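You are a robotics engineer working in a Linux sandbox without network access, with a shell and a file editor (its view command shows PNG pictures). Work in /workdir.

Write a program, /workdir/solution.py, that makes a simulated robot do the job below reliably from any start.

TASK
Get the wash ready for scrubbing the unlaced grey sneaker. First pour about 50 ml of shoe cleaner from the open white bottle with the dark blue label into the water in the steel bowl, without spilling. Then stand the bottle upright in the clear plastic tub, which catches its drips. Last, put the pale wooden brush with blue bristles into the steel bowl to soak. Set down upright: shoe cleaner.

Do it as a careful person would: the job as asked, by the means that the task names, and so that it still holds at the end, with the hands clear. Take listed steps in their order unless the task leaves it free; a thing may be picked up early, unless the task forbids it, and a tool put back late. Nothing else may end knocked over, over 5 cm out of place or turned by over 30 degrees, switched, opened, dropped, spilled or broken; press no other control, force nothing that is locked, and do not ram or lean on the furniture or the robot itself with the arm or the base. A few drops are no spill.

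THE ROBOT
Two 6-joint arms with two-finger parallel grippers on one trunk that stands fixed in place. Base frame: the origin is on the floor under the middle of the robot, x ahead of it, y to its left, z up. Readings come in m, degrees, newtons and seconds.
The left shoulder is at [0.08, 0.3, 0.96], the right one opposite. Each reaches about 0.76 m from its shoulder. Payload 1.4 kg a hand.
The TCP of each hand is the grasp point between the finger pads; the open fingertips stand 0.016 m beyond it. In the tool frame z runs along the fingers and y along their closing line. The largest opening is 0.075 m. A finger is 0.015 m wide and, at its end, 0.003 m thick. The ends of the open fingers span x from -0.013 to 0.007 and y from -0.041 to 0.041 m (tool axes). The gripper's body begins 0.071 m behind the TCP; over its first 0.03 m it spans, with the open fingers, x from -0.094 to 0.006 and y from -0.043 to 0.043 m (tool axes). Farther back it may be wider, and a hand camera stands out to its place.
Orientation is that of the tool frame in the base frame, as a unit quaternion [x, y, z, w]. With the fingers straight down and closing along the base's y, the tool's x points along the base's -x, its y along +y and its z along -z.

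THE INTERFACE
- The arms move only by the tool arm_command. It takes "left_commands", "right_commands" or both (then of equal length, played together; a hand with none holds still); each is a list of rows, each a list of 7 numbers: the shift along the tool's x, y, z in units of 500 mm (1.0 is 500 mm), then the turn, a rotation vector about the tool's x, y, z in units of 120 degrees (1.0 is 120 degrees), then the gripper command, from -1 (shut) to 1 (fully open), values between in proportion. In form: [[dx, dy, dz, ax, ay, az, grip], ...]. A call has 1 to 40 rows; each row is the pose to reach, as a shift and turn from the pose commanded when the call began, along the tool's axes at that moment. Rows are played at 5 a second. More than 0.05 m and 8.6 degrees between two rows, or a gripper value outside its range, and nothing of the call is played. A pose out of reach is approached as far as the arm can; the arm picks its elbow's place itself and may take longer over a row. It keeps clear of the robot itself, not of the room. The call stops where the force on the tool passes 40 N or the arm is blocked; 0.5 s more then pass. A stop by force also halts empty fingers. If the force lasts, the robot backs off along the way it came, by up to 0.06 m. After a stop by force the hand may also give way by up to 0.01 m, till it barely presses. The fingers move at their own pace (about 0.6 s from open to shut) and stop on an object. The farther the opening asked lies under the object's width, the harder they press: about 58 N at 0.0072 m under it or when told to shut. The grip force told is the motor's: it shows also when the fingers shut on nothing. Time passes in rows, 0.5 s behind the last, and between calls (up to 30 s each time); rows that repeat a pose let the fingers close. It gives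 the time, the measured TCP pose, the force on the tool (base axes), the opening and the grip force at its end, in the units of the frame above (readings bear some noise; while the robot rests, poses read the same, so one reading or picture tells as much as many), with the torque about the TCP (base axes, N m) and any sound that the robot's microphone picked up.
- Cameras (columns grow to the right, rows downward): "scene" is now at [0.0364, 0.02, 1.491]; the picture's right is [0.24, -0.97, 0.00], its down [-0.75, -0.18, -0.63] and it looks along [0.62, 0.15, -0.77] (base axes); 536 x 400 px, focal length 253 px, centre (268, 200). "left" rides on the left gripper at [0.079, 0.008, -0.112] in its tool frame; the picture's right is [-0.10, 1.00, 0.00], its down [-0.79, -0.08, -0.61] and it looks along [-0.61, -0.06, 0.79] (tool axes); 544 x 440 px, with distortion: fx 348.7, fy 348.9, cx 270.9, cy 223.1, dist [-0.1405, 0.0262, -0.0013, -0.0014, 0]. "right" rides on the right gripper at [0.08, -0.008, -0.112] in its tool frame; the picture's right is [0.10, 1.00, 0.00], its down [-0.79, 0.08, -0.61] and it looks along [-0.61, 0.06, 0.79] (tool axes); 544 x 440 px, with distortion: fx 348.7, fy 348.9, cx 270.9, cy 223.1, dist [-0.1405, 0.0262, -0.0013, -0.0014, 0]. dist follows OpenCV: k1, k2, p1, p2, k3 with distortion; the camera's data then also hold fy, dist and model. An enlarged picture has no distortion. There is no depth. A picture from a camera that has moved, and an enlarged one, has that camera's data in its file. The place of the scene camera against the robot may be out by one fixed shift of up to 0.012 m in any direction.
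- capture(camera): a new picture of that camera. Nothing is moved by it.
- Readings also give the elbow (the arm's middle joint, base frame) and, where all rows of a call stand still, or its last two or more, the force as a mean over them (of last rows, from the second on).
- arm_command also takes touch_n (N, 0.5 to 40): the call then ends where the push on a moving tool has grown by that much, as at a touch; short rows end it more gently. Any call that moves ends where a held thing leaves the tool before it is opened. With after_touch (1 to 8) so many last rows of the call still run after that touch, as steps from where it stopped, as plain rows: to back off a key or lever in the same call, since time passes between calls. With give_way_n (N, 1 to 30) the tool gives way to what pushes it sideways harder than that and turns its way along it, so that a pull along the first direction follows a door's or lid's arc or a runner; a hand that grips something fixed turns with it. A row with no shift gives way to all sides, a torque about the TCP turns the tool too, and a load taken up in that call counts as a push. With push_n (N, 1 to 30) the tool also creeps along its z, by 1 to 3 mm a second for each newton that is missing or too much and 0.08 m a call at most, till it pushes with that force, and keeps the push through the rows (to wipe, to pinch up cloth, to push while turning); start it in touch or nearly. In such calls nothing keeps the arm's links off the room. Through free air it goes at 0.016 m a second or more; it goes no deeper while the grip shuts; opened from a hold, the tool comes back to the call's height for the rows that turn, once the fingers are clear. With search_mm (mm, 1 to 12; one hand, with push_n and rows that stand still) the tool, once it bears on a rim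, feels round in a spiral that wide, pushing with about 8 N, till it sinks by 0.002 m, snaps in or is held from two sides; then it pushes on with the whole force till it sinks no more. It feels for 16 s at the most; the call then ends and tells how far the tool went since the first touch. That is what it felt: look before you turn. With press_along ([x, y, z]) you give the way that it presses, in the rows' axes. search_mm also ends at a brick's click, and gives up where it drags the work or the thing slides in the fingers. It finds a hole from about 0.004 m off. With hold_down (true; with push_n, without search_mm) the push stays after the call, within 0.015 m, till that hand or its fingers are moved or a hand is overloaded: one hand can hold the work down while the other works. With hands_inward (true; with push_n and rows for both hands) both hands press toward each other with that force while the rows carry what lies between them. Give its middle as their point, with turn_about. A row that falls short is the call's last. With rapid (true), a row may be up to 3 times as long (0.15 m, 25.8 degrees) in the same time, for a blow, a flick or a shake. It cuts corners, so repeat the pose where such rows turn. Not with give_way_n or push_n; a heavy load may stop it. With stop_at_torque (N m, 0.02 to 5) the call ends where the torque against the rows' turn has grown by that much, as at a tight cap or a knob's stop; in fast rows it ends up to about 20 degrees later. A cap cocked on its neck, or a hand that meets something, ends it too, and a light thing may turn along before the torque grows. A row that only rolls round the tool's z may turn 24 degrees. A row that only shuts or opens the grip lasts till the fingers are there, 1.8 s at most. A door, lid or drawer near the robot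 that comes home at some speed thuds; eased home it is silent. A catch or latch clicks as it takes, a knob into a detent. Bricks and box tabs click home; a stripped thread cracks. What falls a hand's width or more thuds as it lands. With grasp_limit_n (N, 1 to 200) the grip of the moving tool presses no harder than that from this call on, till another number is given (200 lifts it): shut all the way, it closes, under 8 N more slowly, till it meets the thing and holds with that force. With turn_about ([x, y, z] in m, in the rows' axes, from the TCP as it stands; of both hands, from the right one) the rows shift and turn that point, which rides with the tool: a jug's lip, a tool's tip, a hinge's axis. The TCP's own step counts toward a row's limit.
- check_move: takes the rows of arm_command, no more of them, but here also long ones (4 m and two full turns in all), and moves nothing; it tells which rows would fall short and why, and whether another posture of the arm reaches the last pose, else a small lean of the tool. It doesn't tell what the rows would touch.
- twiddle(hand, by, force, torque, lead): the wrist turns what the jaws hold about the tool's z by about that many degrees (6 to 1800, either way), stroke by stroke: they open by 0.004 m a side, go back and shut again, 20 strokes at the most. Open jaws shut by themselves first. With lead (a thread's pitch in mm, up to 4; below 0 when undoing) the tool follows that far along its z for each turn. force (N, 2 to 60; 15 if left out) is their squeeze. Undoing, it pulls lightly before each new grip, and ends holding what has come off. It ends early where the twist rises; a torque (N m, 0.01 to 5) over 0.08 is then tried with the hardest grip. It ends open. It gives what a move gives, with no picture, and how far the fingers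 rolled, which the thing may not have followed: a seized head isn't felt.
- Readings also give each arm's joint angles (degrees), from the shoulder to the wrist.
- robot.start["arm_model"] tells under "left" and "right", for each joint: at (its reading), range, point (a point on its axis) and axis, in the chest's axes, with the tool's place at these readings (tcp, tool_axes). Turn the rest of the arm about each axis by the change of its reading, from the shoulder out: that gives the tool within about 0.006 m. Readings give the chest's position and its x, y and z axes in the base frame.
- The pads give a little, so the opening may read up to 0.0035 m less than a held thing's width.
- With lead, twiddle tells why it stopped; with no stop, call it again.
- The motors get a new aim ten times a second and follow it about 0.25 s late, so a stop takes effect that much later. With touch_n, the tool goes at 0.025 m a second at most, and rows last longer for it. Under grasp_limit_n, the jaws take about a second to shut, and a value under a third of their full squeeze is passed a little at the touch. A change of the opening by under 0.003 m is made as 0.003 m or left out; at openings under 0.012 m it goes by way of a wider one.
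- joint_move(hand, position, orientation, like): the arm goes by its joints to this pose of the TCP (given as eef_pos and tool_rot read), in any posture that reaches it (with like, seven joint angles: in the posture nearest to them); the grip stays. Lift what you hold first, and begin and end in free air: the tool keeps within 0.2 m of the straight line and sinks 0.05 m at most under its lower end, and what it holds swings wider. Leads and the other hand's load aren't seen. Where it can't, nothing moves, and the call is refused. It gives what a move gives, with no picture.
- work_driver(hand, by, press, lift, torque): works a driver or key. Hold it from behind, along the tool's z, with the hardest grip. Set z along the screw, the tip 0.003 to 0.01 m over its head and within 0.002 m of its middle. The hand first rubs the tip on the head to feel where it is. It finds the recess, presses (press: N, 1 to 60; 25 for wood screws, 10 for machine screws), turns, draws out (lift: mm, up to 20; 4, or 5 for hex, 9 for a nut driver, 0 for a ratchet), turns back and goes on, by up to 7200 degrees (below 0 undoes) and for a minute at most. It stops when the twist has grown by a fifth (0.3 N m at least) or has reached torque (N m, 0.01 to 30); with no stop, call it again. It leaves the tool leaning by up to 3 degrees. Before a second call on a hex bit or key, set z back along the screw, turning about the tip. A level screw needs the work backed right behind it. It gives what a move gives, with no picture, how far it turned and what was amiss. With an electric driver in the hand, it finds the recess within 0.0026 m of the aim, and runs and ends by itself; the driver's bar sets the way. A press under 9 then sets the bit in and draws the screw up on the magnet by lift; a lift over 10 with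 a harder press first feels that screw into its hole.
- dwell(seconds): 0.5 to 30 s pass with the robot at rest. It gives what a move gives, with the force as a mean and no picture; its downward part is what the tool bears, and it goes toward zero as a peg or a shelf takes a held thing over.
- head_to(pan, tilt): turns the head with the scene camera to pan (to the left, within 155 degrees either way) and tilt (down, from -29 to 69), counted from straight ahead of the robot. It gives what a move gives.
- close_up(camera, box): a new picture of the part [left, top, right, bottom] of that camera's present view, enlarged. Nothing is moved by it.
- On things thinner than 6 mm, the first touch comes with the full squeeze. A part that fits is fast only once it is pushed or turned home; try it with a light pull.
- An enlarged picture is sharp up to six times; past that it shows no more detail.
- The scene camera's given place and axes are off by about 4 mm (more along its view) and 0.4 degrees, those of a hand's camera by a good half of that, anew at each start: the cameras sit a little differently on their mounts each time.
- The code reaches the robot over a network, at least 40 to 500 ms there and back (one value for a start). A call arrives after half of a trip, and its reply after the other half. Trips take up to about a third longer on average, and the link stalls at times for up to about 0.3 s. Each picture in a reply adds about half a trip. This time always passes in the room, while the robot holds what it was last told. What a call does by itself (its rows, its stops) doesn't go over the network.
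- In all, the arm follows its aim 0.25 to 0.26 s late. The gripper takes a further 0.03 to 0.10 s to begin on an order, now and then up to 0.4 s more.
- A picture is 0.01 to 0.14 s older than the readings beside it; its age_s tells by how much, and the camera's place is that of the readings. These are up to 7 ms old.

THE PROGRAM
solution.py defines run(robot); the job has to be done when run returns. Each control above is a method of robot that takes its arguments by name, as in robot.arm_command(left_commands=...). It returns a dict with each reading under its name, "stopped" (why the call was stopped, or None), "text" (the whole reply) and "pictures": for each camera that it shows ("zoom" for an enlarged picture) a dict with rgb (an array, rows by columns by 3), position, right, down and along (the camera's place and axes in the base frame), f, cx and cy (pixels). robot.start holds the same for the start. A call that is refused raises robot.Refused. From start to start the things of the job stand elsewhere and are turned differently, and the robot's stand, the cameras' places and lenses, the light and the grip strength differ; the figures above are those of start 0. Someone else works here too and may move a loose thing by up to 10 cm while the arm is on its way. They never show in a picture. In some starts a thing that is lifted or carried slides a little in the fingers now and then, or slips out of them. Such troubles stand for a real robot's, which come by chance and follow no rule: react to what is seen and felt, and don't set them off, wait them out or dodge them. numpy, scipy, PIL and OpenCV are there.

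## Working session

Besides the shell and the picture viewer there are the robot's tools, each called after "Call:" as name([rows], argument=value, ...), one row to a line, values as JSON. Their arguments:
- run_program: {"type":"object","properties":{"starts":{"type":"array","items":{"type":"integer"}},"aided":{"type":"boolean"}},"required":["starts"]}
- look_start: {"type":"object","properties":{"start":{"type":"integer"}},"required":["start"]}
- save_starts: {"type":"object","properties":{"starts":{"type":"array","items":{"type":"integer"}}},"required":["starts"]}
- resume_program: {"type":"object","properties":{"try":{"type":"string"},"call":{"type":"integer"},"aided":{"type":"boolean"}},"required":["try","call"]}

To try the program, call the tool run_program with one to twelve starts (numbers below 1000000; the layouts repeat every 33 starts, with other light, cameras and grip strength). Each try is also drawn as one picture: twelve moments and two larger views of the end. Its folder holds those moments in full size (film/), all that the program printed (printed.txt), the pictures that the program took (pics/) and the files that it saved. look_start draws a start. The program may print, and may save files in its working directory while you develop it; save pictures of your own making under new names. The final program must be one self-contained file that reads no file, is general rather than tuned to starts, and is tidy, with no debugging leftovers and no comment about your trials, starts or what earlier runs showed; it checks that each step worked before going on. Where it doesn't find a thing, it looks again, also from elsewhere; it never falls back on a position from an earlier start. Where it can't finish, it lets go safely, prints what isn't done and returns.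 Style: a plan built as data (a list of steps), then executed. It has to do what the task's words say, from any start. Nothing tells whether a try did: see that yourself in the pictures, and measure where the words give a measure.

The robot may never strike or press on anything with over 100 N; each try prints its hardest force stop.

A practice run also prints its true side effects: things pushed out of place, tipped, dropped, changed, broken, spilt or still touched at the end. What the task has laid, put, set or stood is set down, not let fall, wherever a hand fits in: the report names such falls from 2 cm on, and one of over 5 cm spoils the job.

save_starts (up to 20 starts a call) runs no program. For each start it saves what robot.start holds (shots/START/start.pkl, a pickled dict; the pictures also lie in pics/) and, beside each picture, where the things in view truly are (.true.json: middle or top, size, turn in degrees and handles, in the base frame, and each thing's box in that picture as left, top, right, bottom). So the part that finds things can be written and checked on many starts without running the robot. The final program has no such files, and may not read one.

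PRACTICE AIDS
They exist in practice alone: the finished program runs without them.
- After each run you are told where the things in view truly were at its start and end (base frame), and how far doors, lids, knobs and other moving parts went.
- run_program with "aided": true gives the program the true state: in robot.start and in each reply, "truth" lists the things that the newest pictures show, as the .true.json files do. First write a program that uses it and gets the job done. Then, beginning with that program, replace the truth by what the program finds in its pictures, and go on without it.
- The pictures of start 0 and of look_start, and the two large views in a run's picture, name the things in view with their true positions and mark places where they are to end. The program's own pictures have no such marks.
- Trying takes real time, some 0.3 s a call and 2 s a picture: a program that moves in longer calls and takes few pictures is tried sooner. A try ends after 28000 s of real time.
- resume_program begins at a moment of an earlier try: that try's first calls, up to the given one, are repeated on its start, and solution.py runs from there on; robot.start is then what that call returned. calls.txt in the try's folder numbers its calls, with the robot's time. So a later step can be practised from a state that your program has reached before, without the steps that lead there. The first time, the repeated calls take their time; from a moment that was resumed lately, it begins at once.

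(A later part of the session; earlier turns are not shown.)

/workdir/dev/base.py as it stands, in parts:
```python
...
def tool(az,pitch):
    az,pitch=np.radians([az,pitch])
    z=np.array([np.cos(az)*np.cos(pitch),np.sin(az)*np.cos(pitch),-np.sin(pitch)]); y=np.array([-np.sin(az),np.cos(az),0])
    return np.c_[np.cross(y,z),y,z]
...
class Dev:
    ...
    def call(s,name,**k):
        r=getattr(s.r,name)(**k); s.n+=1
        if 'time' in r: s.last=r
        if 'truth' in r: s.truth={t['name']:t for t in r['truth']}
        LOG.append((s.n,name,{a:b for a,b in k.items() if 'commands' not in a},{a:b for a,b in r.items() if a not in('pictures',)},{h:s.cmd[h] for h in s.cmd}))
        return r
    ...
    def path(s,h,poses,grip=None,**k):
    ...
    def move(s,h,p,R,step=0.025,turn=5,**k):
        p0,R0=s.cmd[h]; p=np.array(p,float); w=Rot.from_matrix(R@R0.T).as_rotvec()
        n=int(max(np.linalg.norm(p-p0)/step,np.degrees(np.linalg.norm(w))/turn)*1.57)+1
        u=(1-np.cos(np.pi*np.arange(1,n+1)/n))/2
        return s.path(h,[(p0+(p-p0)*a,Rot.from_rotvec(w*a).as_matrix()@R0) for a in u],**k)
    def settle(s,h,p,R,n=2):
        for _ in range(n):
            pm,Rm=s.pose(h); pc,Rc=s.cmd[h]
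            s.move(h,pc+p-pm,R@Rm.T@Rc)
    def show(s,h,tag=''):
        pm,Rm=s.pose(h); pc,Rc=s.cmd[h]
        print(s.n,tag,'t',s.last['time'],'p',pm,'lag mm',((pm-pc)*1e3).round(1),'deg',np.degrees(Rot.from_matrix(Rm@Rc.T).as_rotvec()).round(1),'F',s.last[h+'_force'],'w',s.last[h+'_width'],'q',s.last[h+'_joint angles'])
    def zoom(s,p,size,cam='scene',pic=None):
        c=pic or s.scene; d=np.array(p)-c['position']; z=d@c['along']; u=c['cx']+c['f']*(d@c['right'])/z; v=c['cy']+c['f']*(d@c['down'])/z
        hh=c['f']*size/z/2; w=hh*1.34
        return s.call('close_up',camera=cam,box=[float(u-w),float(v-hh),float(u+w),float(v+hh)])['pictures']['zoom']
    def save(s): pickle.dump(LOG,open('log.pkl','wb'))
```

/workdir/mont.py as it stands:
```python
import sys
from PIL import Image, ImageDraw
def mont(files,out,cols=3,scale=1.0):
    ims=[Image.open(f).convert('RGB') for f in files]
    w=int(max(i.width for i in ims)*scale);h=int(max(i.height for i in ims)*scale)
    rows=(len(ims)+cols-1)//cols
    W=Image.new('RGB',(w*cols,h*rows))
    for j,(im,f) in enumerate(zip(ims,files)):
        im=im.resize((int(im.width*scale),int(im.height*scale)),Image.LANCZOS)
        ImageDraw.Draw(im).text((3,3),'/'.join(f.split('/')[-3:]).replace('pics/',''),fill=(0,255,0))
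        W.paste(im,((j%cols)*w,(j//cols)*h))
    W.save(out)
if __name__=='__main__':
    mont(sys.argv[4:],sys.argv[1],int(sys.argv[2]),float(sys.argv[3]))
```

View /workdir/pics/a.png

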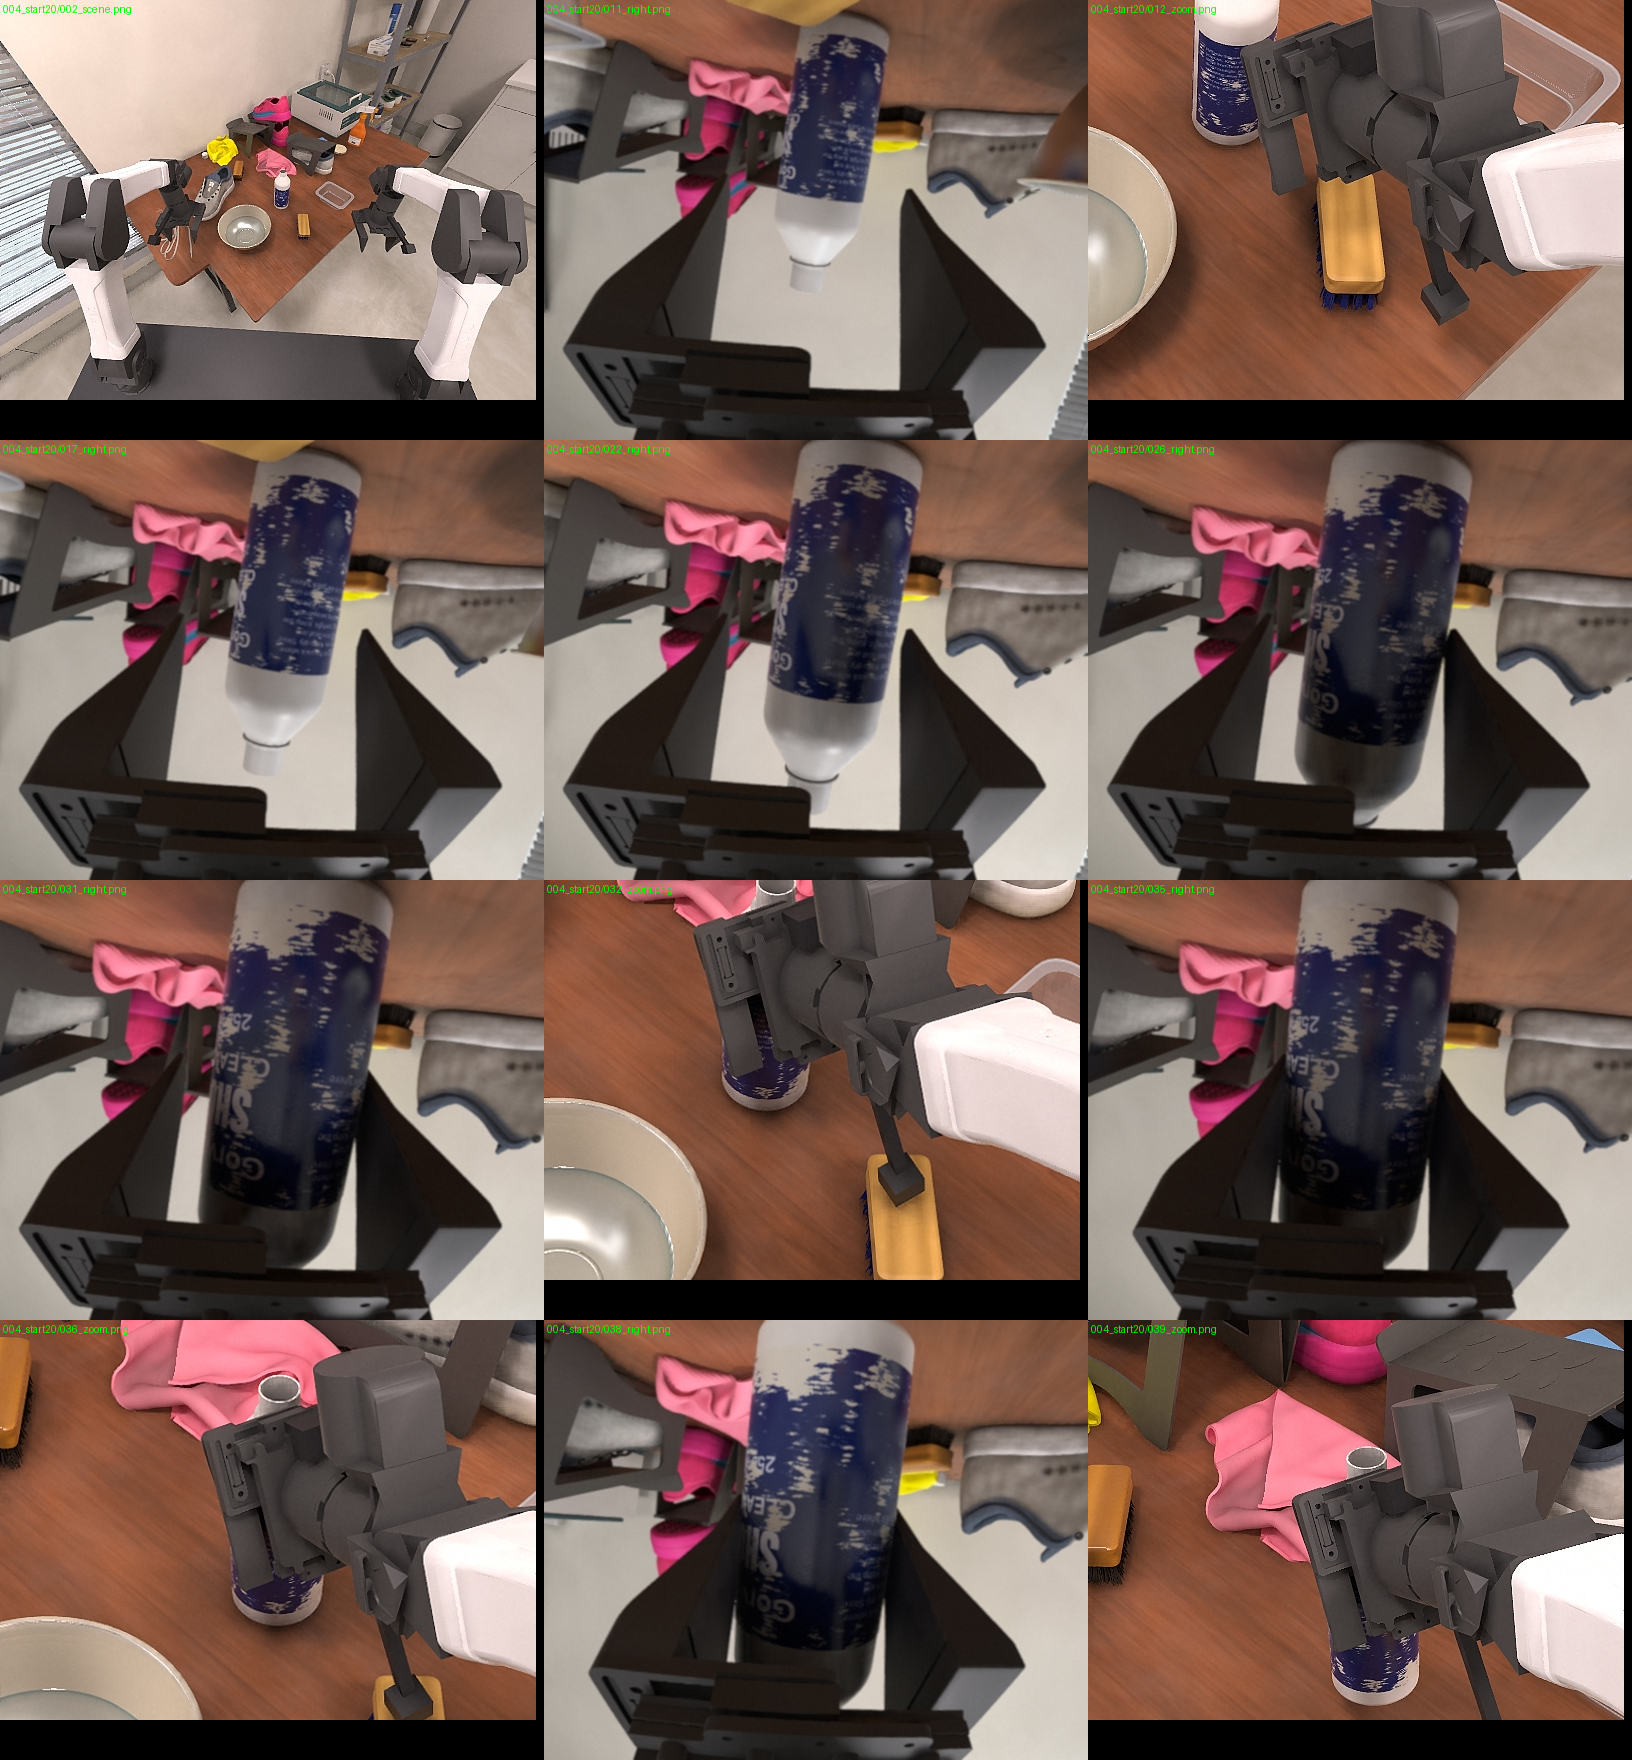

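```bash
cd /workdir; cat > dev/vis.py <<'EOF'
import numpy as np, json, cv2
from PIL import Image
def load(f):
    c=json.load(open(f.replace('.png','.json')))
    c={k:(np.array(v) if isinstance(v,list) else v) for k,v in c.items()}
    c['rgb']=np.array(Image.open(f).convert('RGB')); return c
def project(c,P):
    d=np.asarray(P)-c['position']; z=d@c['along']; x=d@c['right']/z; y=d@c['down']/z
    if 'dist' in c:
        k1,k2,p1,p2,k3=c['dist']; r=x*x+y*y; g=1+r*(k1+r*(k2+r*k3))
        x,y=x*g+2*p1*x*y+p2*(r+2*x*x),y*g+p1*(r+2*y*y)+2*p2*x*y
    return np.stack([c['cx']+c['f']*x,c['cy']+c.get('fy',c['f'])*y],-1)
def ring(ctr,r,n=90):
    a=np.linspace(0,2*np.pi,n,endpoint=False); return np.array(ctr)+r*np.c_[np.cos(a),np.sin(a),0*a]
def draw(im,uv,col,S=1):
    for u,v in np.reshape(uv,(-1,2)):
        if abs(u)<5000 and abs(v)<5000: cv2.circle(im,(int(round((u+.5)*S-.5)),int(round((v+.5)*S-.5))),1 if S>1 else 0,col,-1)
def up(c,S): return cv2.resize(c['rgb'],None,fx=S,fy=S,interpolation=cv2.INTER_CUBIC)
EOF
python3 - <<'EOF'
import sys; sys.path.insert(0,'dev')
from vis import *
c=load('runs/003_start0/pics/002_zoom.png'); im=up(c,3)
B=np.array([0.728,0.037,0.75])
off=np.array([282,80])-project(c,B+[0,0,.188]); print(off)
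for h,r in [(0.003,.031),(0.016,.031),(0.115,.031),(.135,.031),(.165,.0145),(.188,.013)]:
    draw(im,project(c,ring(B+[0,0,h],r))+off,(0,255,0),3)
a=im[150:1100,550:1050]
c=load('runs/004_start20/pics/011_right.png'); im=up(c,3)
B=np.array([0.675,-0.013,0.75])
for h,r in [(0.003,.031),(0.016,.031),(0.115,.031),(.135,.031),(.165,.0145),(.188,.013)]:
    draw(im,project(c,ring(B+[0,0,h],r)),(0,255,0),3)
b=im[0:950,600:1200]
c=load('runs/004_start20/pics/022_right.png'); im=up(c,2)
for h,r in [(0.003,.031),(0.016,.031),(0.115,.031),(.135,.031),(.165,.0145),(.188,.013)]:
    draw(im,project(c,ring(B+[0,0,h],r)),(0,255,0),2)
d=np.zeros((950,500,3),np.uint8); d[:880]=im[:,350:850]
Image.fromarray(np.hstack([a,b,d])).save('pics/a.png')
EOF
```

```text
[-25.44507792  -7.09209973]
```

View /workdir/pics/a.png

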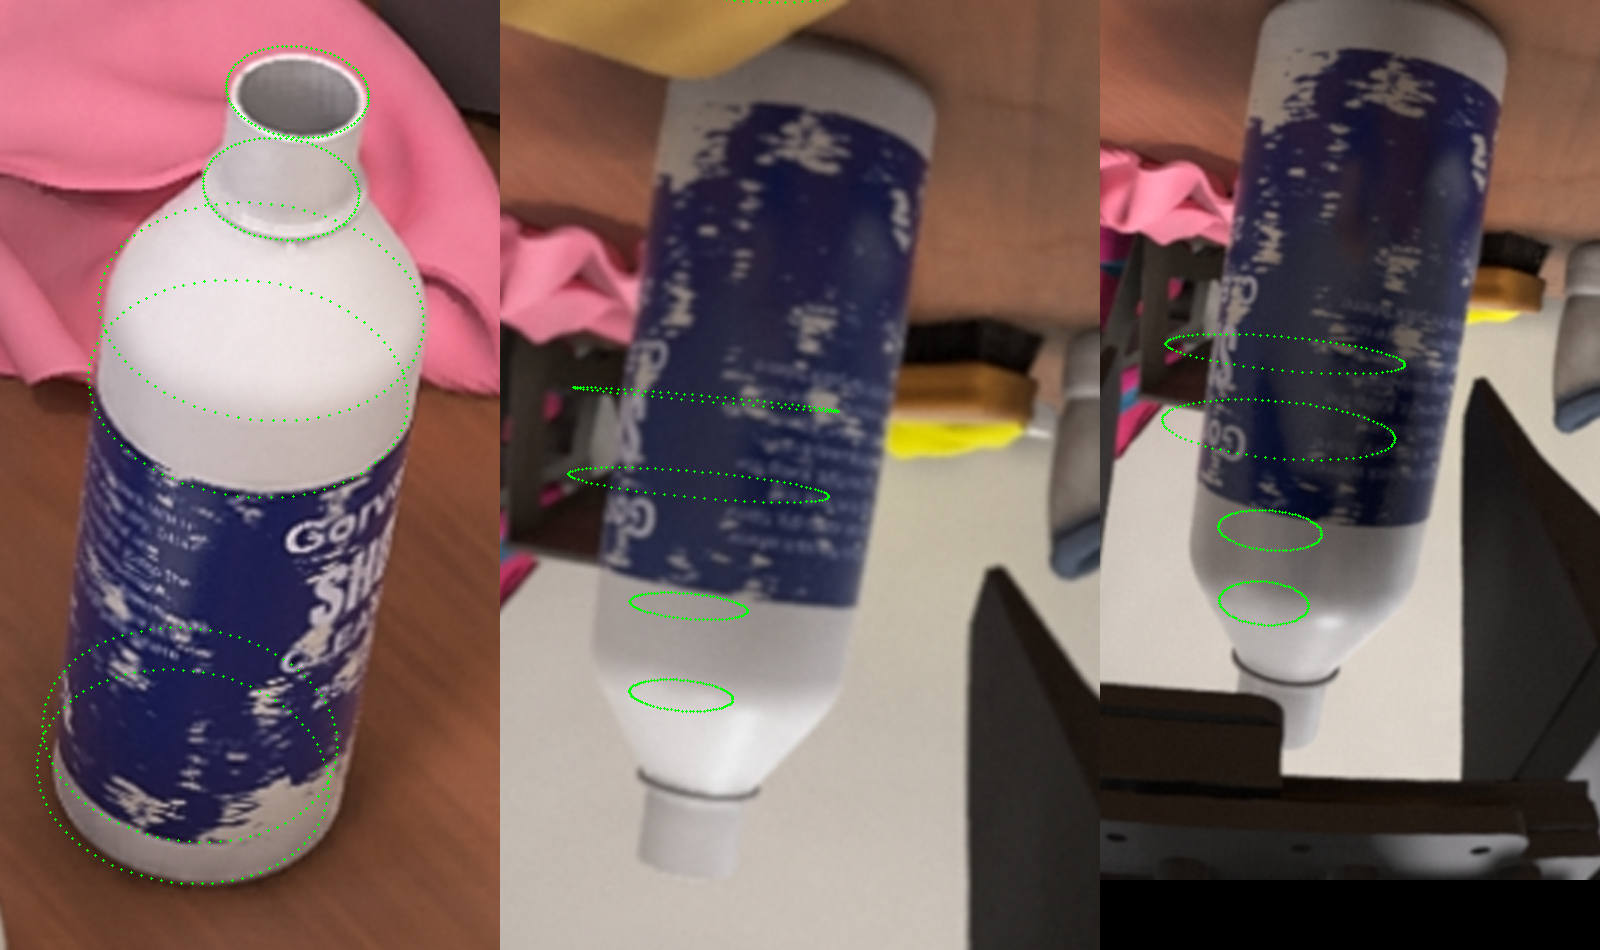

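```bash
cd /workdir; cat > dev/e2.py <<'EOF'
def run(robot):
    d=Dev(robot)
    try:
        d.call('head_to',pan=3,tilt=48)
        d.scene=d.call('capture',camera='scene')['pictures']['scene']
        B=np.array(d.truth['shoe cleaner bottle']['centre']); W=np.array(d.truth['steel bowl']['centre'])
        d.move('left',[0.33,0.42,0.95],tool(20,90))
        d.zoom(W,0.19); d.zoom(B,0.19)
        az=np.degrees(np.arctan2(B[1]+0.3,B[0]-0.06)); a=np.array([np.cos(np.radians(az)),np.sin(np.radians(az)),0])
        R=tool(az,22); G=np.array([B[0],B[1],0.88])+0.009*R[:,1]
        d.move('right',[0.42,-0.3,0.98],tool(0,80))
        d.move('right',G-0.15*a+[0,0,0.1],R)
        for back in (0.10,0.05,0.0):
            P=G-back*a+[0,0,0.3*back]
            d.move('right',d.cmd['right'][0]+P-d.pose('right')[0],d.cmd['right'][1]); d.settle('right',P,R,1); d.show('right','settled')
            d.call('capture',camera='right')
        d.path('right',[d.cmd['right']]*4,grip=-1); d.show('right','grip')
        T=lambda:print('   ',{k:v for k,v in d.truth['shoe cleaner bottle'].items() if k not in('name','size')})
        T()
        P=G+[0,0,0.13]-0.03*a
        d.move('right',P,R); d.show('right','lift');T(); d.settle('right',P,R); d.show('right','lift');T()
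        d.call('capture',camera='right')
        mouth=R.T@np.array([0,0,0.088])
        az=np.degrees(np.arctan2(W[1]+0.3,W[0]-0.06))+20; a=np.array([np.cos(np.radians(az)),np.sin(np.radians(az)),0]); dd=np.cross([0,0,1],a)
        def pose(th):
            Rr=Rot.from_rotvec(-np.radians(th)*a).as_matrix()@tool(az,22)
            M=np.array([W[0],W[1],0.837+0.04+0.05+0.17*np.cos(np.radians(min(th,90)))])-0.025*dd
            return M-Rr@mouth,Rr
        def go(th):
            p,Rr=pose(th); pm,Rm=d.pose('right'); pc,Rc=d.cmd['right']
            d.move('right',p+pc-pm,Rc@Rm.T@Rr)
        for th in (0,20,40,50,55,60,64,68,72,75,78,81,84,87,90):
            go(th); d.show('right',th); T()
            if th>=40: d.zoom(W+[0.01,0,0.06],0.26)
        d.call('capture',camera='right')
        go(60); d.zoom(W,0.19); go(30); go(0)
        print(d.truth)
    finally: d.save()
EOF
cat dev/base.py dev/e2.py > solution.py
```

```text
(no output)
```

Call:
run_program(starts=[20], aided=true)

```text
start 20: the program ran to its end; ended at 72 s after 54 calls; force stops 0; side effects: cleaner is still touched; picture: runs/005_start20/film.png
truly, at the start (base frame, m): shoe cleaner bottle middle [0.675, -0.013, 0.844], turned 22.0 degrees; steel bowl middle [0.498, 0.117, 0.793], turned -145.0 degrees; plastic tub middle [0.708, -0.241, 0.77], turned -131.0 degrees; wooden block brush middle [0.544, -0.1, 0.772], turned 2.0 degrees; shoelace middle [0.501, 0.408, 0.752]; unlaced sneaker middle [0.684, 0.279, 0.814], turned 157.0 degrees
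truly, at the end (base frame, m): shoe cleaner bottle middle [0.528, 0.093, 0.975], turned 52.0 degrees; steel bowl middle [0.498, 0.117, 0.793], turned -145.0 degrees; wooden block brush middle [0.544, -0.1, 0.772], turned 2.0 degrees; shoelace middle [0.501, 0.408, 0.752]; unlaced sneaker middle [0.684, 0.279, 0.814], turned 157.0 degrees; horsehair brush middle [0.861, 0.197, 0.771], turned 1.0 degrees
 [ -1.8  -1.9 -21.8] deg [-1.6  4.3  0. ] F [-0.7, -0.7, -0.1] w 0.0597 q [36.9, 48.5, 0.0, 96.0, -50.3, 84.9, -79.4]
    {'centre': [0.623, 0.057, 0.912], 'yaw': 69.0, 'tilt': 77, 'foot_top_z': [0.86, 0.964]}
42 81 t 56.0 p [0.5984 0.0676 0.9382] lag mm [ -1.6  -1.5 -23.4] deg [-1.8  4.7  0. ] F [-0.8, -0.9, 0.1] w 0.0597 q [36.9, 50.0, 0.0, 96.1, -52.3, 85.0, -82.0]
    {'centre': [0.624, 0.058, 0.906], 'yaw': 70.0, 'tilt': 80, 'foot_top_z': [0.858, 0.954]}
44 84 t 57.9 p [0.5999 0.0656 0.9362] lag mm [ -0.5  -2.8 -22.8] deg [-1.7  4.6 -0.1] F [0.2, 1.7, -0.4] w 0.0597 q [36.7, 51.5, 0.0, 96.2, -55.6, 85.2, -84.6]
    {'centre': [0.625, 0.058, 0.905], 'yaw': 70.0, 'tilt': 83, 'foot_top_z': [0.862, 0.948]}
46 87 t 59.7 p [0.5979 0.0681 0.929 ] lag mm [ -1.7  -1.5 -25.1] deg [-2.2  4.7 -0. ] F [-3.9, -3.5, 1.6] w 0.0597 q [37.0, 53.3, 0.0, 96.2, -58.1, 85.3, -87.6]
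    {'centre': [0.625, 0.058, 0.898], 'yaw': 71.0, 'tilt': 86, 'foot_top_z': [0.86, 0.936]}
48 90 t 61.3 p [0.5988 0.0663 0.922 ] lag mm [ -2.1  -2.  -30.1] deg [-2.3  5.2  0.1] F [-4.7, -2.4, 0.5] w 0.0597 q [36.8, 55.3, 0.0, 96.0, -60.9, 85.3, -89.9]
    {'centre': [0.625, 0.058, 0.891], 'yaw': 71.0, 'tilt': 89, 'foot_top_z': [0.857, 0.925]}
STOP stopped in row 10 (right hand): the arm was blocked; the commanded pose is now the measured one
{'shoe cleaner bottle': {'name': 'shoe cleaner bottle', 'centre': [0.528, 0.093, 0.975], 'size': [0.062, 0.062, 0.188], 'yaw': 52.0, 'tilt': 3, 'foot_top_z': [0.879, 1.071]}, 'steel bowl': {'name': 'steel bowl', 'centre': [0.498, 0.117, 0.793], 'size': [0.184, 0.181, 0.087], 'yaw': -145.0, 'tilt': 0, 'foot_top_z': [0.75, 0.837]}, 'plastic tub': {'name': 'plastic tub', 'centre': [0.708, -0.241, 0.77], 'size': [0.141, 0.111, 0.041], 'yaw': -131.0, 'tilt': 0, 'foot_top_z': [0.75, 0.791]}, 'wooden block brush': {'name': 'wooden block brush', 'centre': [0.544, -0.1, 0.772], 'size': [0.098, 0.041, 0.044], 'yaw': 2.0, 'tilt': 0, 'foot_top_z': [0.75, 0.794]}, 'shoelace': {'name': 'shoelace', 'centre': [0.501, 0.408, 0.752], 'corners': [[0.593, 0.478, 0.752], [0.39, 0.392, 0.752], [0.403, 0.304, 0.752], [0.59, 0.397, 0.752]], 'top_z': 0.756}, 'unlaced sneaker': {'name': 'unlaced sneaker', 'centre': [0.684, 0.279, 0.814], 'size': [0.267, 0.107, 0.128], 'yaw': 157.0, 'tilt': 0, 'foot_top_z': [0.75, 0.878]}, 'horsehair brush': {'name': 'horsehair brush', 'centre': [0.861, 0.197, 0.771], 'size': [0.108, 0.04, 0.043], 'yaw': 1.0, 'tilt': 0, 'foot_top_z': [0.75, 0.793]}}
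```

```bash
cd /workdir; head -40 runs/005_start20/printed.txt | cut -c1-200; ls runs/005_start20/pics/*.png | wc -l; python3 mont.py pics/a.png 4 0.85 $(ls runs/005_start20/pics/*.png | tail -15) runs/005_start20/pics/00[3-5]_zoom.png
```

```text
9 settled t 16.4 p [ 0.5811 -0.047   0.9103] lag mm [-1.2 -2.6  1.1] deg [-0.1  0.1 -0.2] F [-3.8, -2.1, 0.4] w 0.0749 q [26.2, 32.9, 0.0, 105.0, -26.2, 91.2, 0.3]
12 settled t 19.7 p [ 0.6258 -0.0242  0.8955] lag mm [0.  0.2 6.8] deg [ 0.5 -0.9 -0. ] F [-3.1, -2.5, -1.1] w 0.0749 q [26.2, 43.9, 0.0, 89.2, -21.3, 90.8, 0.3]
15 settled t 23.1 p [ 0.6716 -0.0043  0.8812] lag mm [0.8 0.5 9.2] deg [ 0.4 -0.9 -0. ] F [-5.3, -1.9, 1.4] w 0.0749 q [26.0, 56.1, 0.0, 69.9, -14.1, 90.7, 0.3]
17 grip t 25.6 p [ 0.6712 -0.0036  0.881 ] lag mm [0.4 1.2 9. ] deg [ 0.5 -0.7  0. ] F [-2.1, -1.6, 1.3] w 0.0604 q [26.0, 56.2, 0.0, 69.6, -13.7, 90.5, 0.4]
    {'centre': [0.676, -0.014, 0.845], 'yaw': 22.0, 'tilt': 2, 'foot_top_z': [0.75, 0.94]}
18 lift t 28.2 p [ 0.6384 -0.0211  0.972 ] lag mm [ -5.6  -3.6 -38. ] deg [-2.2  4.7  0. ] F [8.2, 4.8, -4.2] w 0.0604 q [25.9, 42.6, 0.0, 68.8, 5.7, 90.7, 0.3]
    {'centre': [0.641, -0.032, 0.933], 'yaw': 21.0, 'tilt': 6, 'foot_top_z': [0.835, 1.031]}
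20 lift t 30.8 p [ 0.6459 -0.0166  1.0129] lag mm [ -2.3  -4.  -40.5] deg [-2.6  5.3 -0.2] F [3.4, 1.3, -3.2] w 0.0604 q [26.0, 40.7, 0.0, 67.0, 4.0, 91.0, 0.3]
    {'centre': [0.651, -0.026, 0.972], 'yaw': 21.0, 'tilt': 2, 'foot_top_z': [0.877, 1.068]}
22 0 t 34.9 p [0.5214 0.1042 1.0158] lag mm [ -1.3  -5.7 -33.7] deg [-2.8  4.1 -0.8] F [-1.3, -0.5, -6.2] w 0.06 q [35.4, 34.3, 0.0, 76.3, 3.5, 64.9, -12.0]
    {'centre': [0.53, 0.091, 0.975], 'yaw': 55.0, 'tilt': 2, 'foot_top_z': [0.88, 1.07]}
23 20 t 37.0 p [0.5456 0.0939 1.009 ] lag mm [ -3.1  -4.3 -28.8] deg [-2.5  4.2 -0.2] F [8.8, 5.3, -1.1] w 0.06 q [35.8, 34.4, 0.0, 79.7, -2.5, 70.7, -28.6]
    {'centre': [0.558, 0.079, 0.968], 'yaw': 59.0, 'tilt': 19, 'foot_top_z': [0.868, 1.069]}
24 40 t 39.3 p [0.5696 0.0802 0.9999] lag mm [ -4.5  -4.8 -18.7] deg [-1.7  3.7 -0.3] F [-2.9, -2.8, 0.7] w 0.06 q [36.3, 35.0, 0.0, 87.1, -15.9, 77.7, -45.4]
    {'centre': [0.587, 0.066, 0.962], 'yaw': 62.0, 'tilt': 40, 'foot_top_z': [0.867, 1.057]}
26 50 t 41.6 p [0.581  0.0758 0.9778] lag mm [ -4.3  -4.9 -20.6] deg [-1.6  4.2 -0.3] F [0.0, -0.8, 0.5] w 0.06 q [36.5, 38.1, 0.0, 90.1, -23.9, 80.3, -54.1]
    {'centre': [0.6, 0.062, 0.941], 'yaw': 64.0, 'tilt': 49, 'foot_top_z': [0.854, 1.028]}
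28 55 t 43.5 p [0.5855 0.0746 0.9734] lag mm [ -3.7  -4.1 -21.2] deg [-1.4  4.4 -0.3] F [0.8, -0.4, 0.8] w 0.0597 q [36.6, 39.4, 0.0, 91.5, -28.3, 81.5, -58.6]
    {'centre': [0.606, 0.061, 0.937], 'yaw': 65.0, 'tilt': 54, 'foot_top_z': [0.855, 1.02]}
30 60 t 45.4 p [0.5889 0.0724 0.9673] lag mm [ -3.5  -3.7 -21.9] deg [-1.5  4.4 -0.1] F [0.9, 0.0, 0.2] w 0.0597 q [36.6, 40.9, 0.0, 93.0, -33.0, 82.3, -63.3]
    {'centre': [0.61, 0.06, 0.932], 'yaw': 66.0, 'tilt': 59, 'foot_top_z': [0.855, 1.009]}
32 64 t 47.2 p [0.5912 0.0718 0.9633] lag mm [ -3.5  -2.6 -21.6] deg [-1.7  4.6 -0. ] F [0.6, -0.3, 0.7] w 0.0597 q [36.8, 42.1, 0.0, 93.8, -36.1, 83.3, -66.9]
    {'centre': [0.613, 0.059, 0.928], 'yaw': 67.0, 'tilt': 63, 'foot_top_z': [0.857, 1.0]}
34 68 t 49.0 p [0.5935 0.0703 0.9569] lag mm [ -3.5  -1.9 -22.4] deg [-1.7  4.7  0.3] F [0.0, 0.1, -0.4] w 0.0597 q [36.7, 43.8, 0.0, 94.9, -40.5, 83.4, -70.4]
    {'centre': [0.616, 0.059, 0.923], 'yaw': 68.0, 'tilt': 67, 'foot_top_z': [0.856, 0.99]}
36 72 t 50.9 p [0.5962 0.0686 0.9525] lag mm [ -2.6  -2.  -22.2] deg [-1.6  4.3  0.3] F [3.2, 2.7, -0.8] w 0.0597 q [36.8, 45.7, 0.0, 95.4, -44.7, 84.3, -74.1]
    {'centre': [0.62, 0.058, 0.919], 'yaw': 68.0, 'tilt': 72, 'foot_top_z': [0.858, 0.98]}
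38 75 t 52.5 p [0.5973 0.0675 0.9481] lag mm [ -1.9  -2.6 -22.3] deg [-1.6  4.7 -0. ] F [-3.6, -1.6, 2.6] w 0.0597 q [36.8, 46.7, 0.0, 95.7, -46.6, 84.9, -76.4]
    {'centre': [0.621, 0.057, 0.915], 'yaw': 68.0, 'tilt': 74, 'foot_top_z': [0.858, 0.973]}
40 78 t 54.3 p [0.5976 0.0683 0.9446] lag mm [ -1.8  -1.9 -21.8] deg [-1.6  4.3  0. ] F [-0.7, -0.7, -0.1] w 0.0597 q [36.9, 48.5, 0.0, 96.0, -50.3, 84.9, -79.4]
    {'centre': [0.623, 0.057, 0.912], 'yaw': 69.0, 'tilt': 77, 'foot_top_z': [0.86, 0.964]}
42 81 t 56.0 p [0.5984 0.0676 0.9382] lag mm [ -1.6  -1.5 -23.4] deg [-1.8  4.7  0. ] F [-0.8, -0.9, 0.1] w 0.0597 q [36.9, 50.0, 0.0, 96.1, -52.3, 85.0, -82.0]
    {'centre': [0.624, 0.058, 0.906], 'yaw': 70.0, 'tilt': 80, 'foot_top_z': [0.858, 0.954]}
44 84 t 57.9 p [0.5999 0.0656 0.9362] lag mm [ -0.5  -2.8 -22.8] deg [-1.7  4.6 -0.1] F [0.2, 1.7, -0.4] w 0.0597 q [36.7, 51.5, 0.0, 96.2, -55.6, 85.2, -84.6]
    {'centre': [0.625, 0.058, 0.905], 'yaw': 70.0, 'tilt': 83, 'foot_top_z': [0.862, 0.948]}
46 87 t 59.7 p [0.5979 0.0681 0.929 ] lag mm [ -1.7  -1.5 -25.1] deg [-2.2  4.7 -0. ] F [-3.9, -3.5, 1.6] w 0.0597 q [37.0, 53.3, 0.0, 96.2, -58.1, 85.3, -87.6]
    {'centre': [0.625, 0.058, 0.898], 'yaw': 71.0, 'tilt': 86, 'foot_top_z': [0.86, 0.936]}
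48 90 t 61.3 p [0.5988 0.0663 0.922 ] lag mm [ -2.1  -2.  -30.1] deg [-2.3  5.2  0.1] F [-4.7, -2.4, 0.5] w 0.0597 q [36.8, 55.3, 0.0, 96.0, -60.9, 85.3, -89.9]
    {'centre': [0.625, 0.058, 0.891], 'yaw': 71.0, 'tilt': 89, 'foot_top_z': [0.857, 0.925]}
STOP stopped in row 10 (right hand): the arm was blocked; the commanded pose is now the measured one
25
```

View /workdir/pics/a.png

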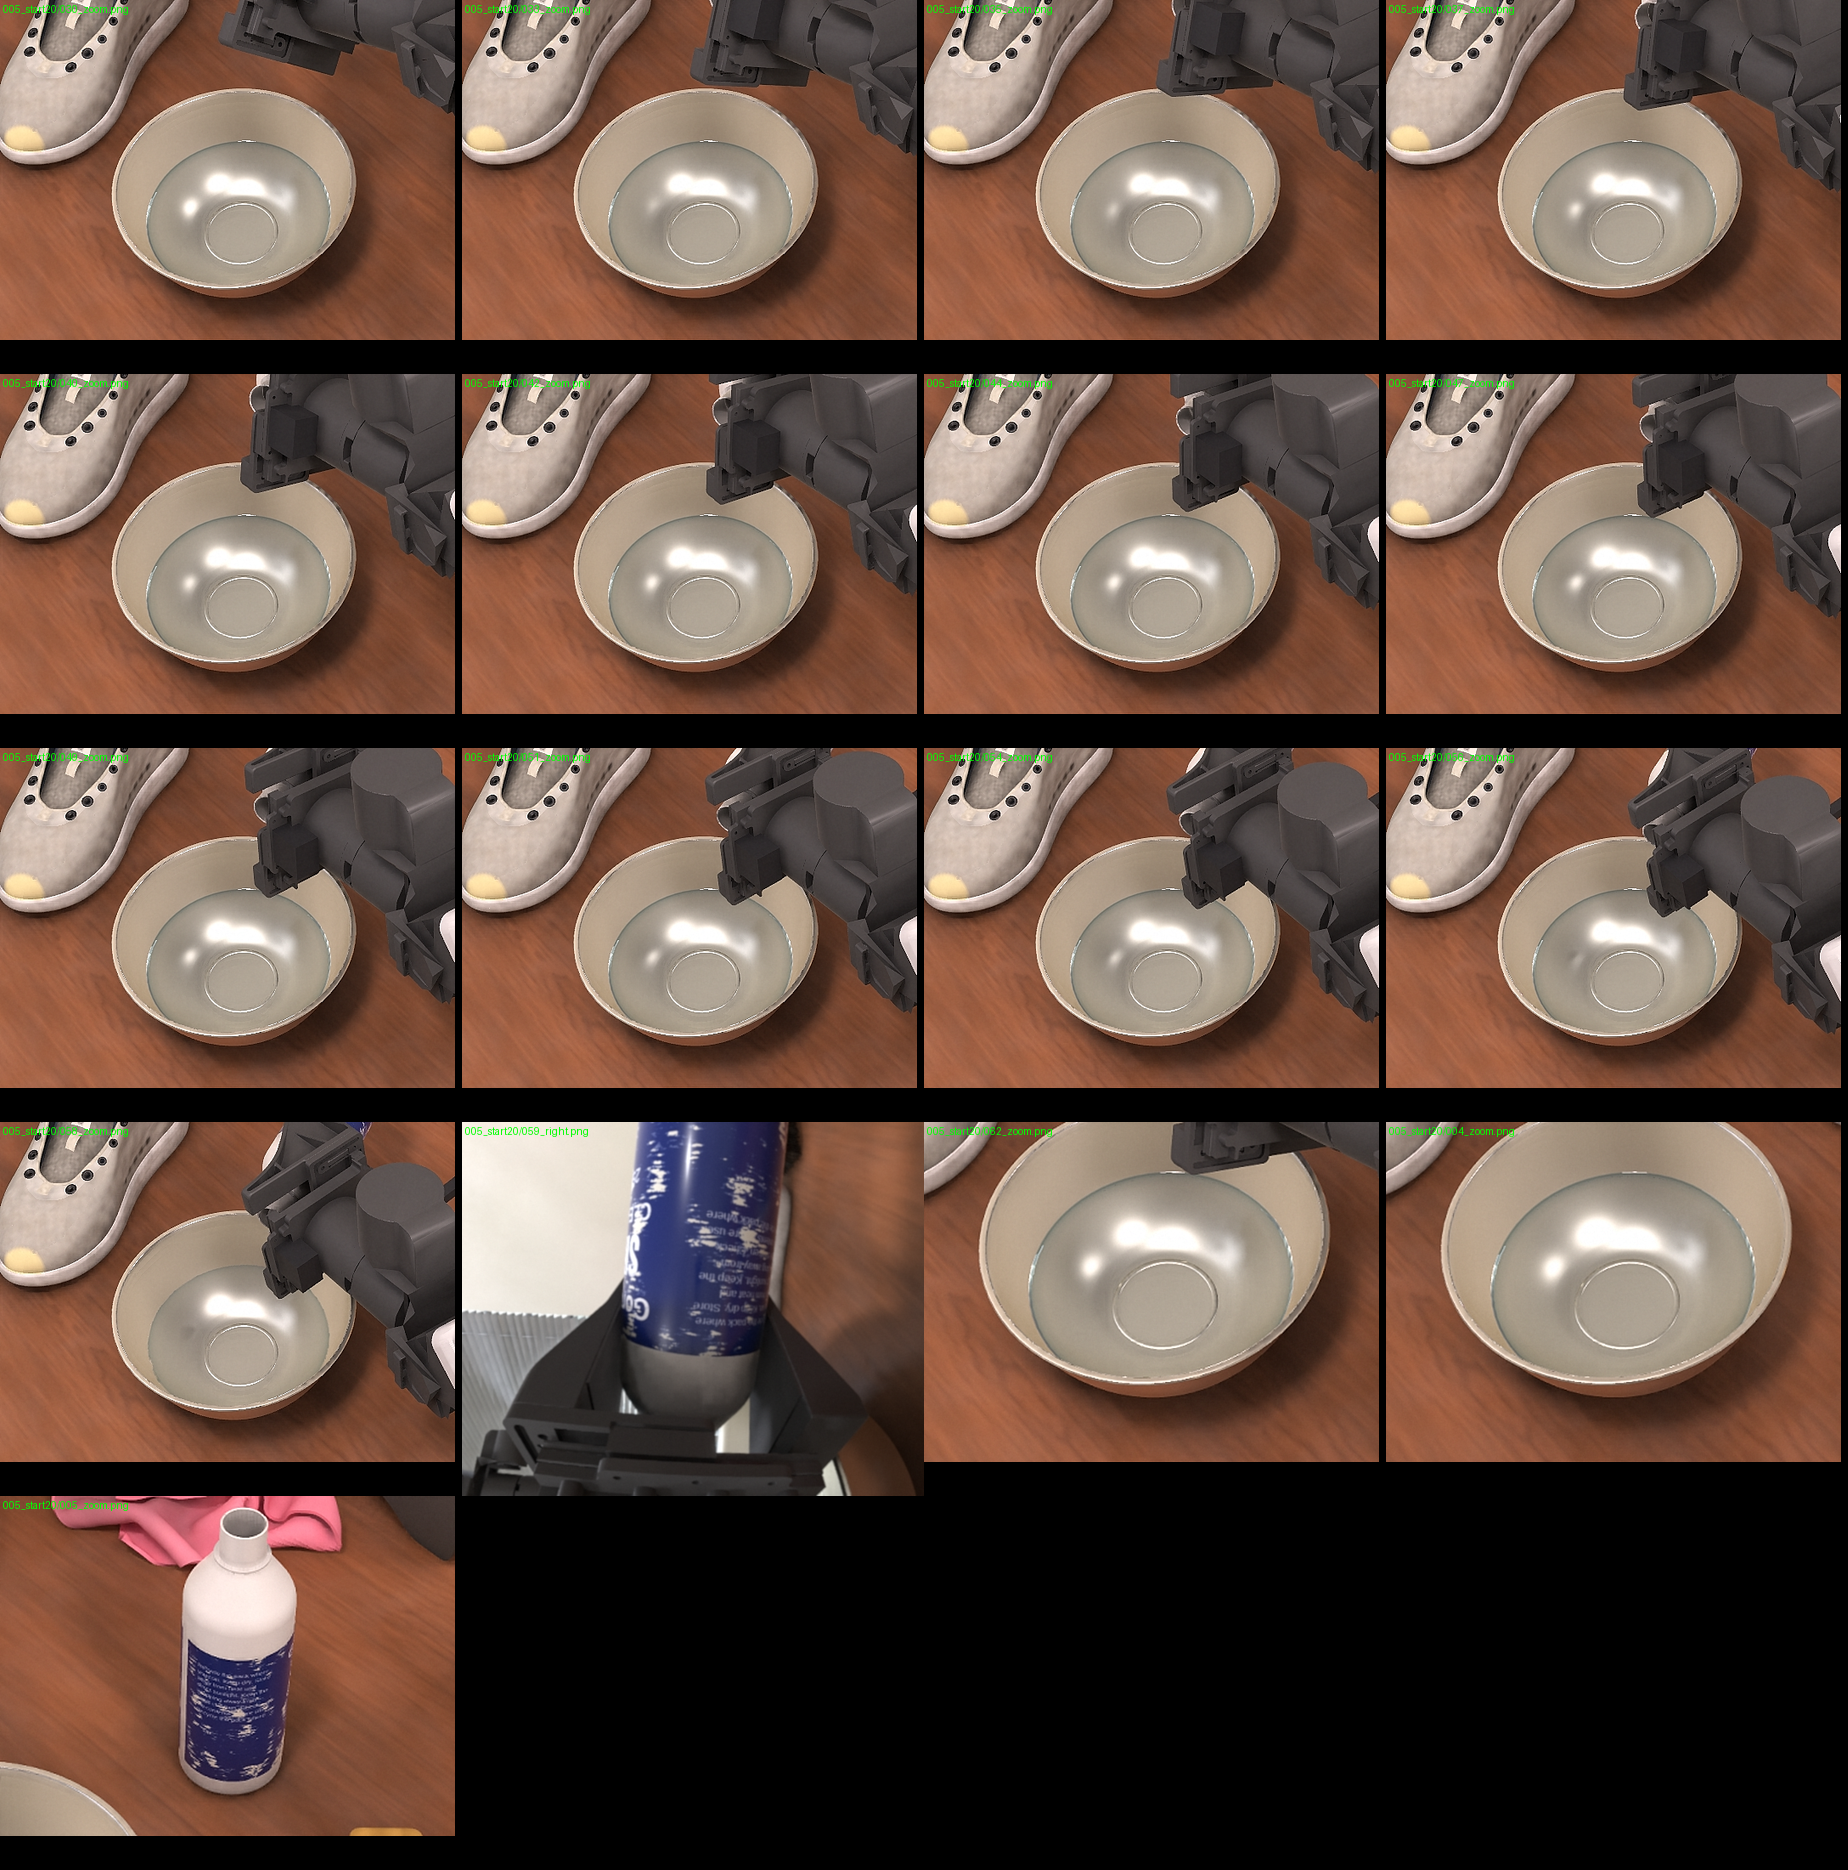

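```bash
cd /workdir; python3 - <<'EOF'
import pickle,numpy as np
np.set_printoptions(precision=4,suppress=True,linewidth=200)
L=pickle.load(open('runs/005_start20/log.pkl','rb'))
for n,name,k,r,cmd in L[-7:]:
    if 'time' in r: print(n,name,r['time'],r['stopped'],r['right_eef_pos'],cmd['right'][0],r['right_force'],r['right_wrist_torque'],r['right_joint angles'],r['truth'][0]['centre'],r['truth'][0]['tilt'])
print(L[-4][3]['text'])
print(set(k for x in L for k in x[3]))
EOF
python3 mont.py pics/a.png 2 1.2 runs/005_start20/pics/058_zoom.png runs/005_start20/pics/056_zoom.png
```

```text
48 arm_command 61.3 None [0.5988, 0.0663, 0.922] [0.6009 0.0683 0.9521] [-4.7, -2.4, 0.5] [0.02, 0.17, -0.07] [36.8, 55.3, 0.0, 96.0, -60.9, 85.3, -89.9] [0.625, 0.058, 0.891] 89
51 arm_command 66.0 stopped in row 10 (right hand): the arm was blocked; the commanded pose is now the measured one [0.5821, 0.0666, 0.9346] [0.5907 0.074  0.9981] [-0.7, -0.6, -0.9] [0.05, 0.0, -0.03] [36.7, 42.0, 0.0, 95.2, -32.2, 82.8, -63.1] [0.6, 0.052, 0.9] 58
53 arm_command 69.4 None [0.5537, 0.0844, 0.976] [0.5598 0.0863 0.998 ] [-3.2, -2.6, -5.9] [0.13, -0.04, 0.06] [36.4, 35.6, 0.0, 85.8, -9.6, 75.4, -37.7] [0.566, 0.069, 0.937] 30
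54 arm_command 72.3 None [0.5218, 0.1051, 1.0158] [0.5265 0.1078 1.031 ] [4.9, 4.7, -3.1] [-0.01, -0.03, 0.0] [35.3, 34.4, 0.0, 76.4, 2.9, 64.5, -11.9] [0.528, 0.093, 0.975] 3
time: 66.0
left_eef_pos: [0.3303, 0.4198, 0.9477]
left_tool_rot: [-0.174, 0.985, 0.001, -0.002]
left_force: [0.0, 0.1, 0.3]
left_wrist_torque: [0.03, -0.01, 0.01]
left_width: 0.0749
left_gripper_force: 0.0
left_joint angles: [-23.3, 15.3, 0.0, 94.6, 70.4, 90.3, -3.3]
left_elbow: [0.1419, 0.3349, 1.2148]
right_eef_pos: [0.5821, 0.0666, 0.9346]
right_tool_rot: [0.63, -0.481, 0.09, -0.603]
right_force: [-0.7, -0.6, -0.9]
right_wrist_torque: [0.05, 0.0, -0.03]
right_width: 0.0593
right_gripper_force: 43.7
right_joint angles: [36.7, 42.0, 0.0, 95.2, -32.2, 82.8, -63.1]
right_elbow: [0.218, -0.182, 1.1561]
right joints allow a turn about the tool's z of: [180.0, -50.0]
chest position: [-0.0001, 0.0001, 0.9599]
chest axes: [[1.0, 0.0, 0.0], [0.0, 1.0, 0.0], [0.0, 0.0, 1.0]]
head pan, tilt: [3.0, 48.0]
stops so far: 1
stopped in row 10 (right hand): the arm was blocked; the commanded pose is now the measured one
{'truth', 'left_wrist_torque', 'right_eef_pos', 'right_width', "left joints allow a turn about the tool's z of", '8.45 times; it has an f, cx and cy of its own', 'stopped', 'stops so far', 'time', 'head pan, tilt', 'right_gripper_force', 'right_joint angles', 'right_elbow', 'taken', 'text', 'left_gripper_force', 'left_force', "right joints allow a turn about the tool's z of", 'left_width', 'right_tool_rot', '5.40 times; it has an f, cx and cy of its own', 'right_mean force', 'left_mean force', 'left_joint angles', 'chest position', 'right_wrist_torque', 'left_elbow', 'stopped in row 10 (right hand)', 'right_force', '7.74 times; it has an f, cx and cy of its own', 'chest axes', 'left_eef_pos', 'left_tool_rot'}
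```

View /workdir/pics/a.png

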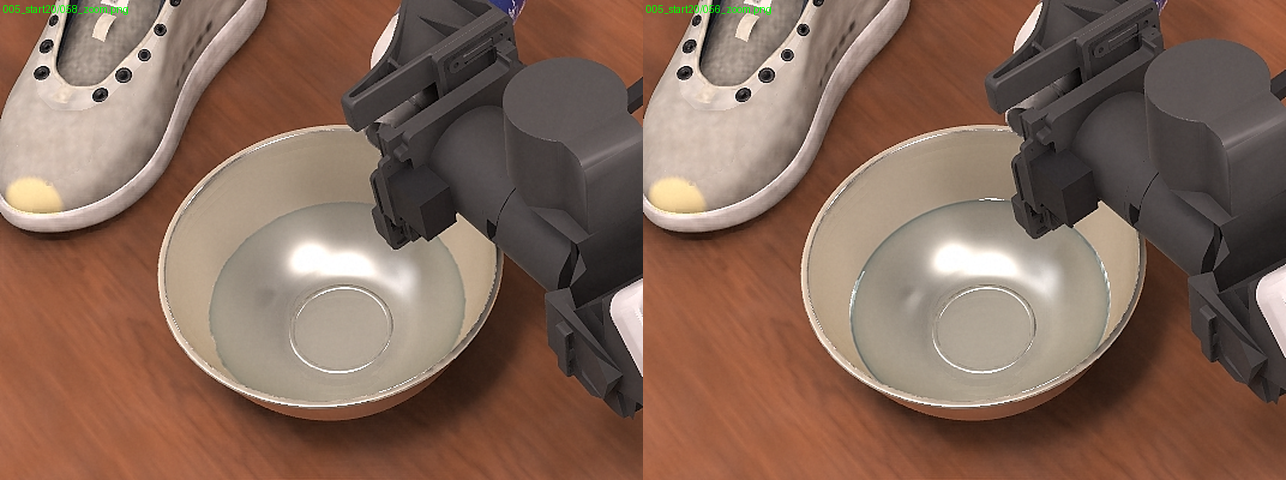

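```bash
cd /workdir; cat > dev/e3.py <<'EOF'
def run(robot):
    d=Dev(robot); d.grip['right']=-1
    try:
        W=np.array([0.498,0.117,0.793])
        p,R=d.pose('right'); 
        # commanded pose at call 22 of the earlier try
        d.cmd['right']=(np.array([0.5227,0.1099,1.0495]),Rot.from_rotvec(-np.radians([-2.8,4.1,-0.8])).as_matrix()@R)
        mouth=tool(0,22).T@np.array([0,0,0.088])
        az=np.degrees(np.arctan2(W[1]+0.3,W[0]-0.06))+20; a=np.array([np.cos(np.radians(az)),np.sin(np.radians(az)),0]); dd=np.cross([0,0,1],a)
        def pose(th,up):
            Rr=Rot.from_rotvec(-np.radians(th)*a).as_matrix()@tool(az,22)
            M=np.array([W[0],W[1],up+0.837+0.04+0.05+0.17*np.cos(np.radians(min(th,90)))])-0.025*dd
            return M-Rr@mouth,Rr
        def go(th,up,**k):
            p,Rr=pose(th,up)
            d.move('right',p+[0,0,0.03],Rot.from_rotvec(np.radians([1.8,-4.6,0])).as_matrix()@Rr,**k); d.show('right',f'{th} {up} {k}')
        for k in (dict(turn=5),dict(turn=2.5,step=0.01),dict(turn=5.4,step=0.03),dict(turn=1,step=0.005)):
            go(80,0.06,**k); go(50,0.06,**k); go(0,0.06,**k)
        for k in (dict(step=0.03),dict(step=0.005),dict(step=0.002)):
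            go(0,0.01,**k); go(0,0.08,**k)
        for k in (dict(step=0.03),dict(step=0.005),dict(step=0.002)):
            go(75,0.04,**k); go(75,0.1,**k)
    finally: d.save()
EOF
cat dev/base.py dev/e3.py > solution.py
```

```text
(no output)
```

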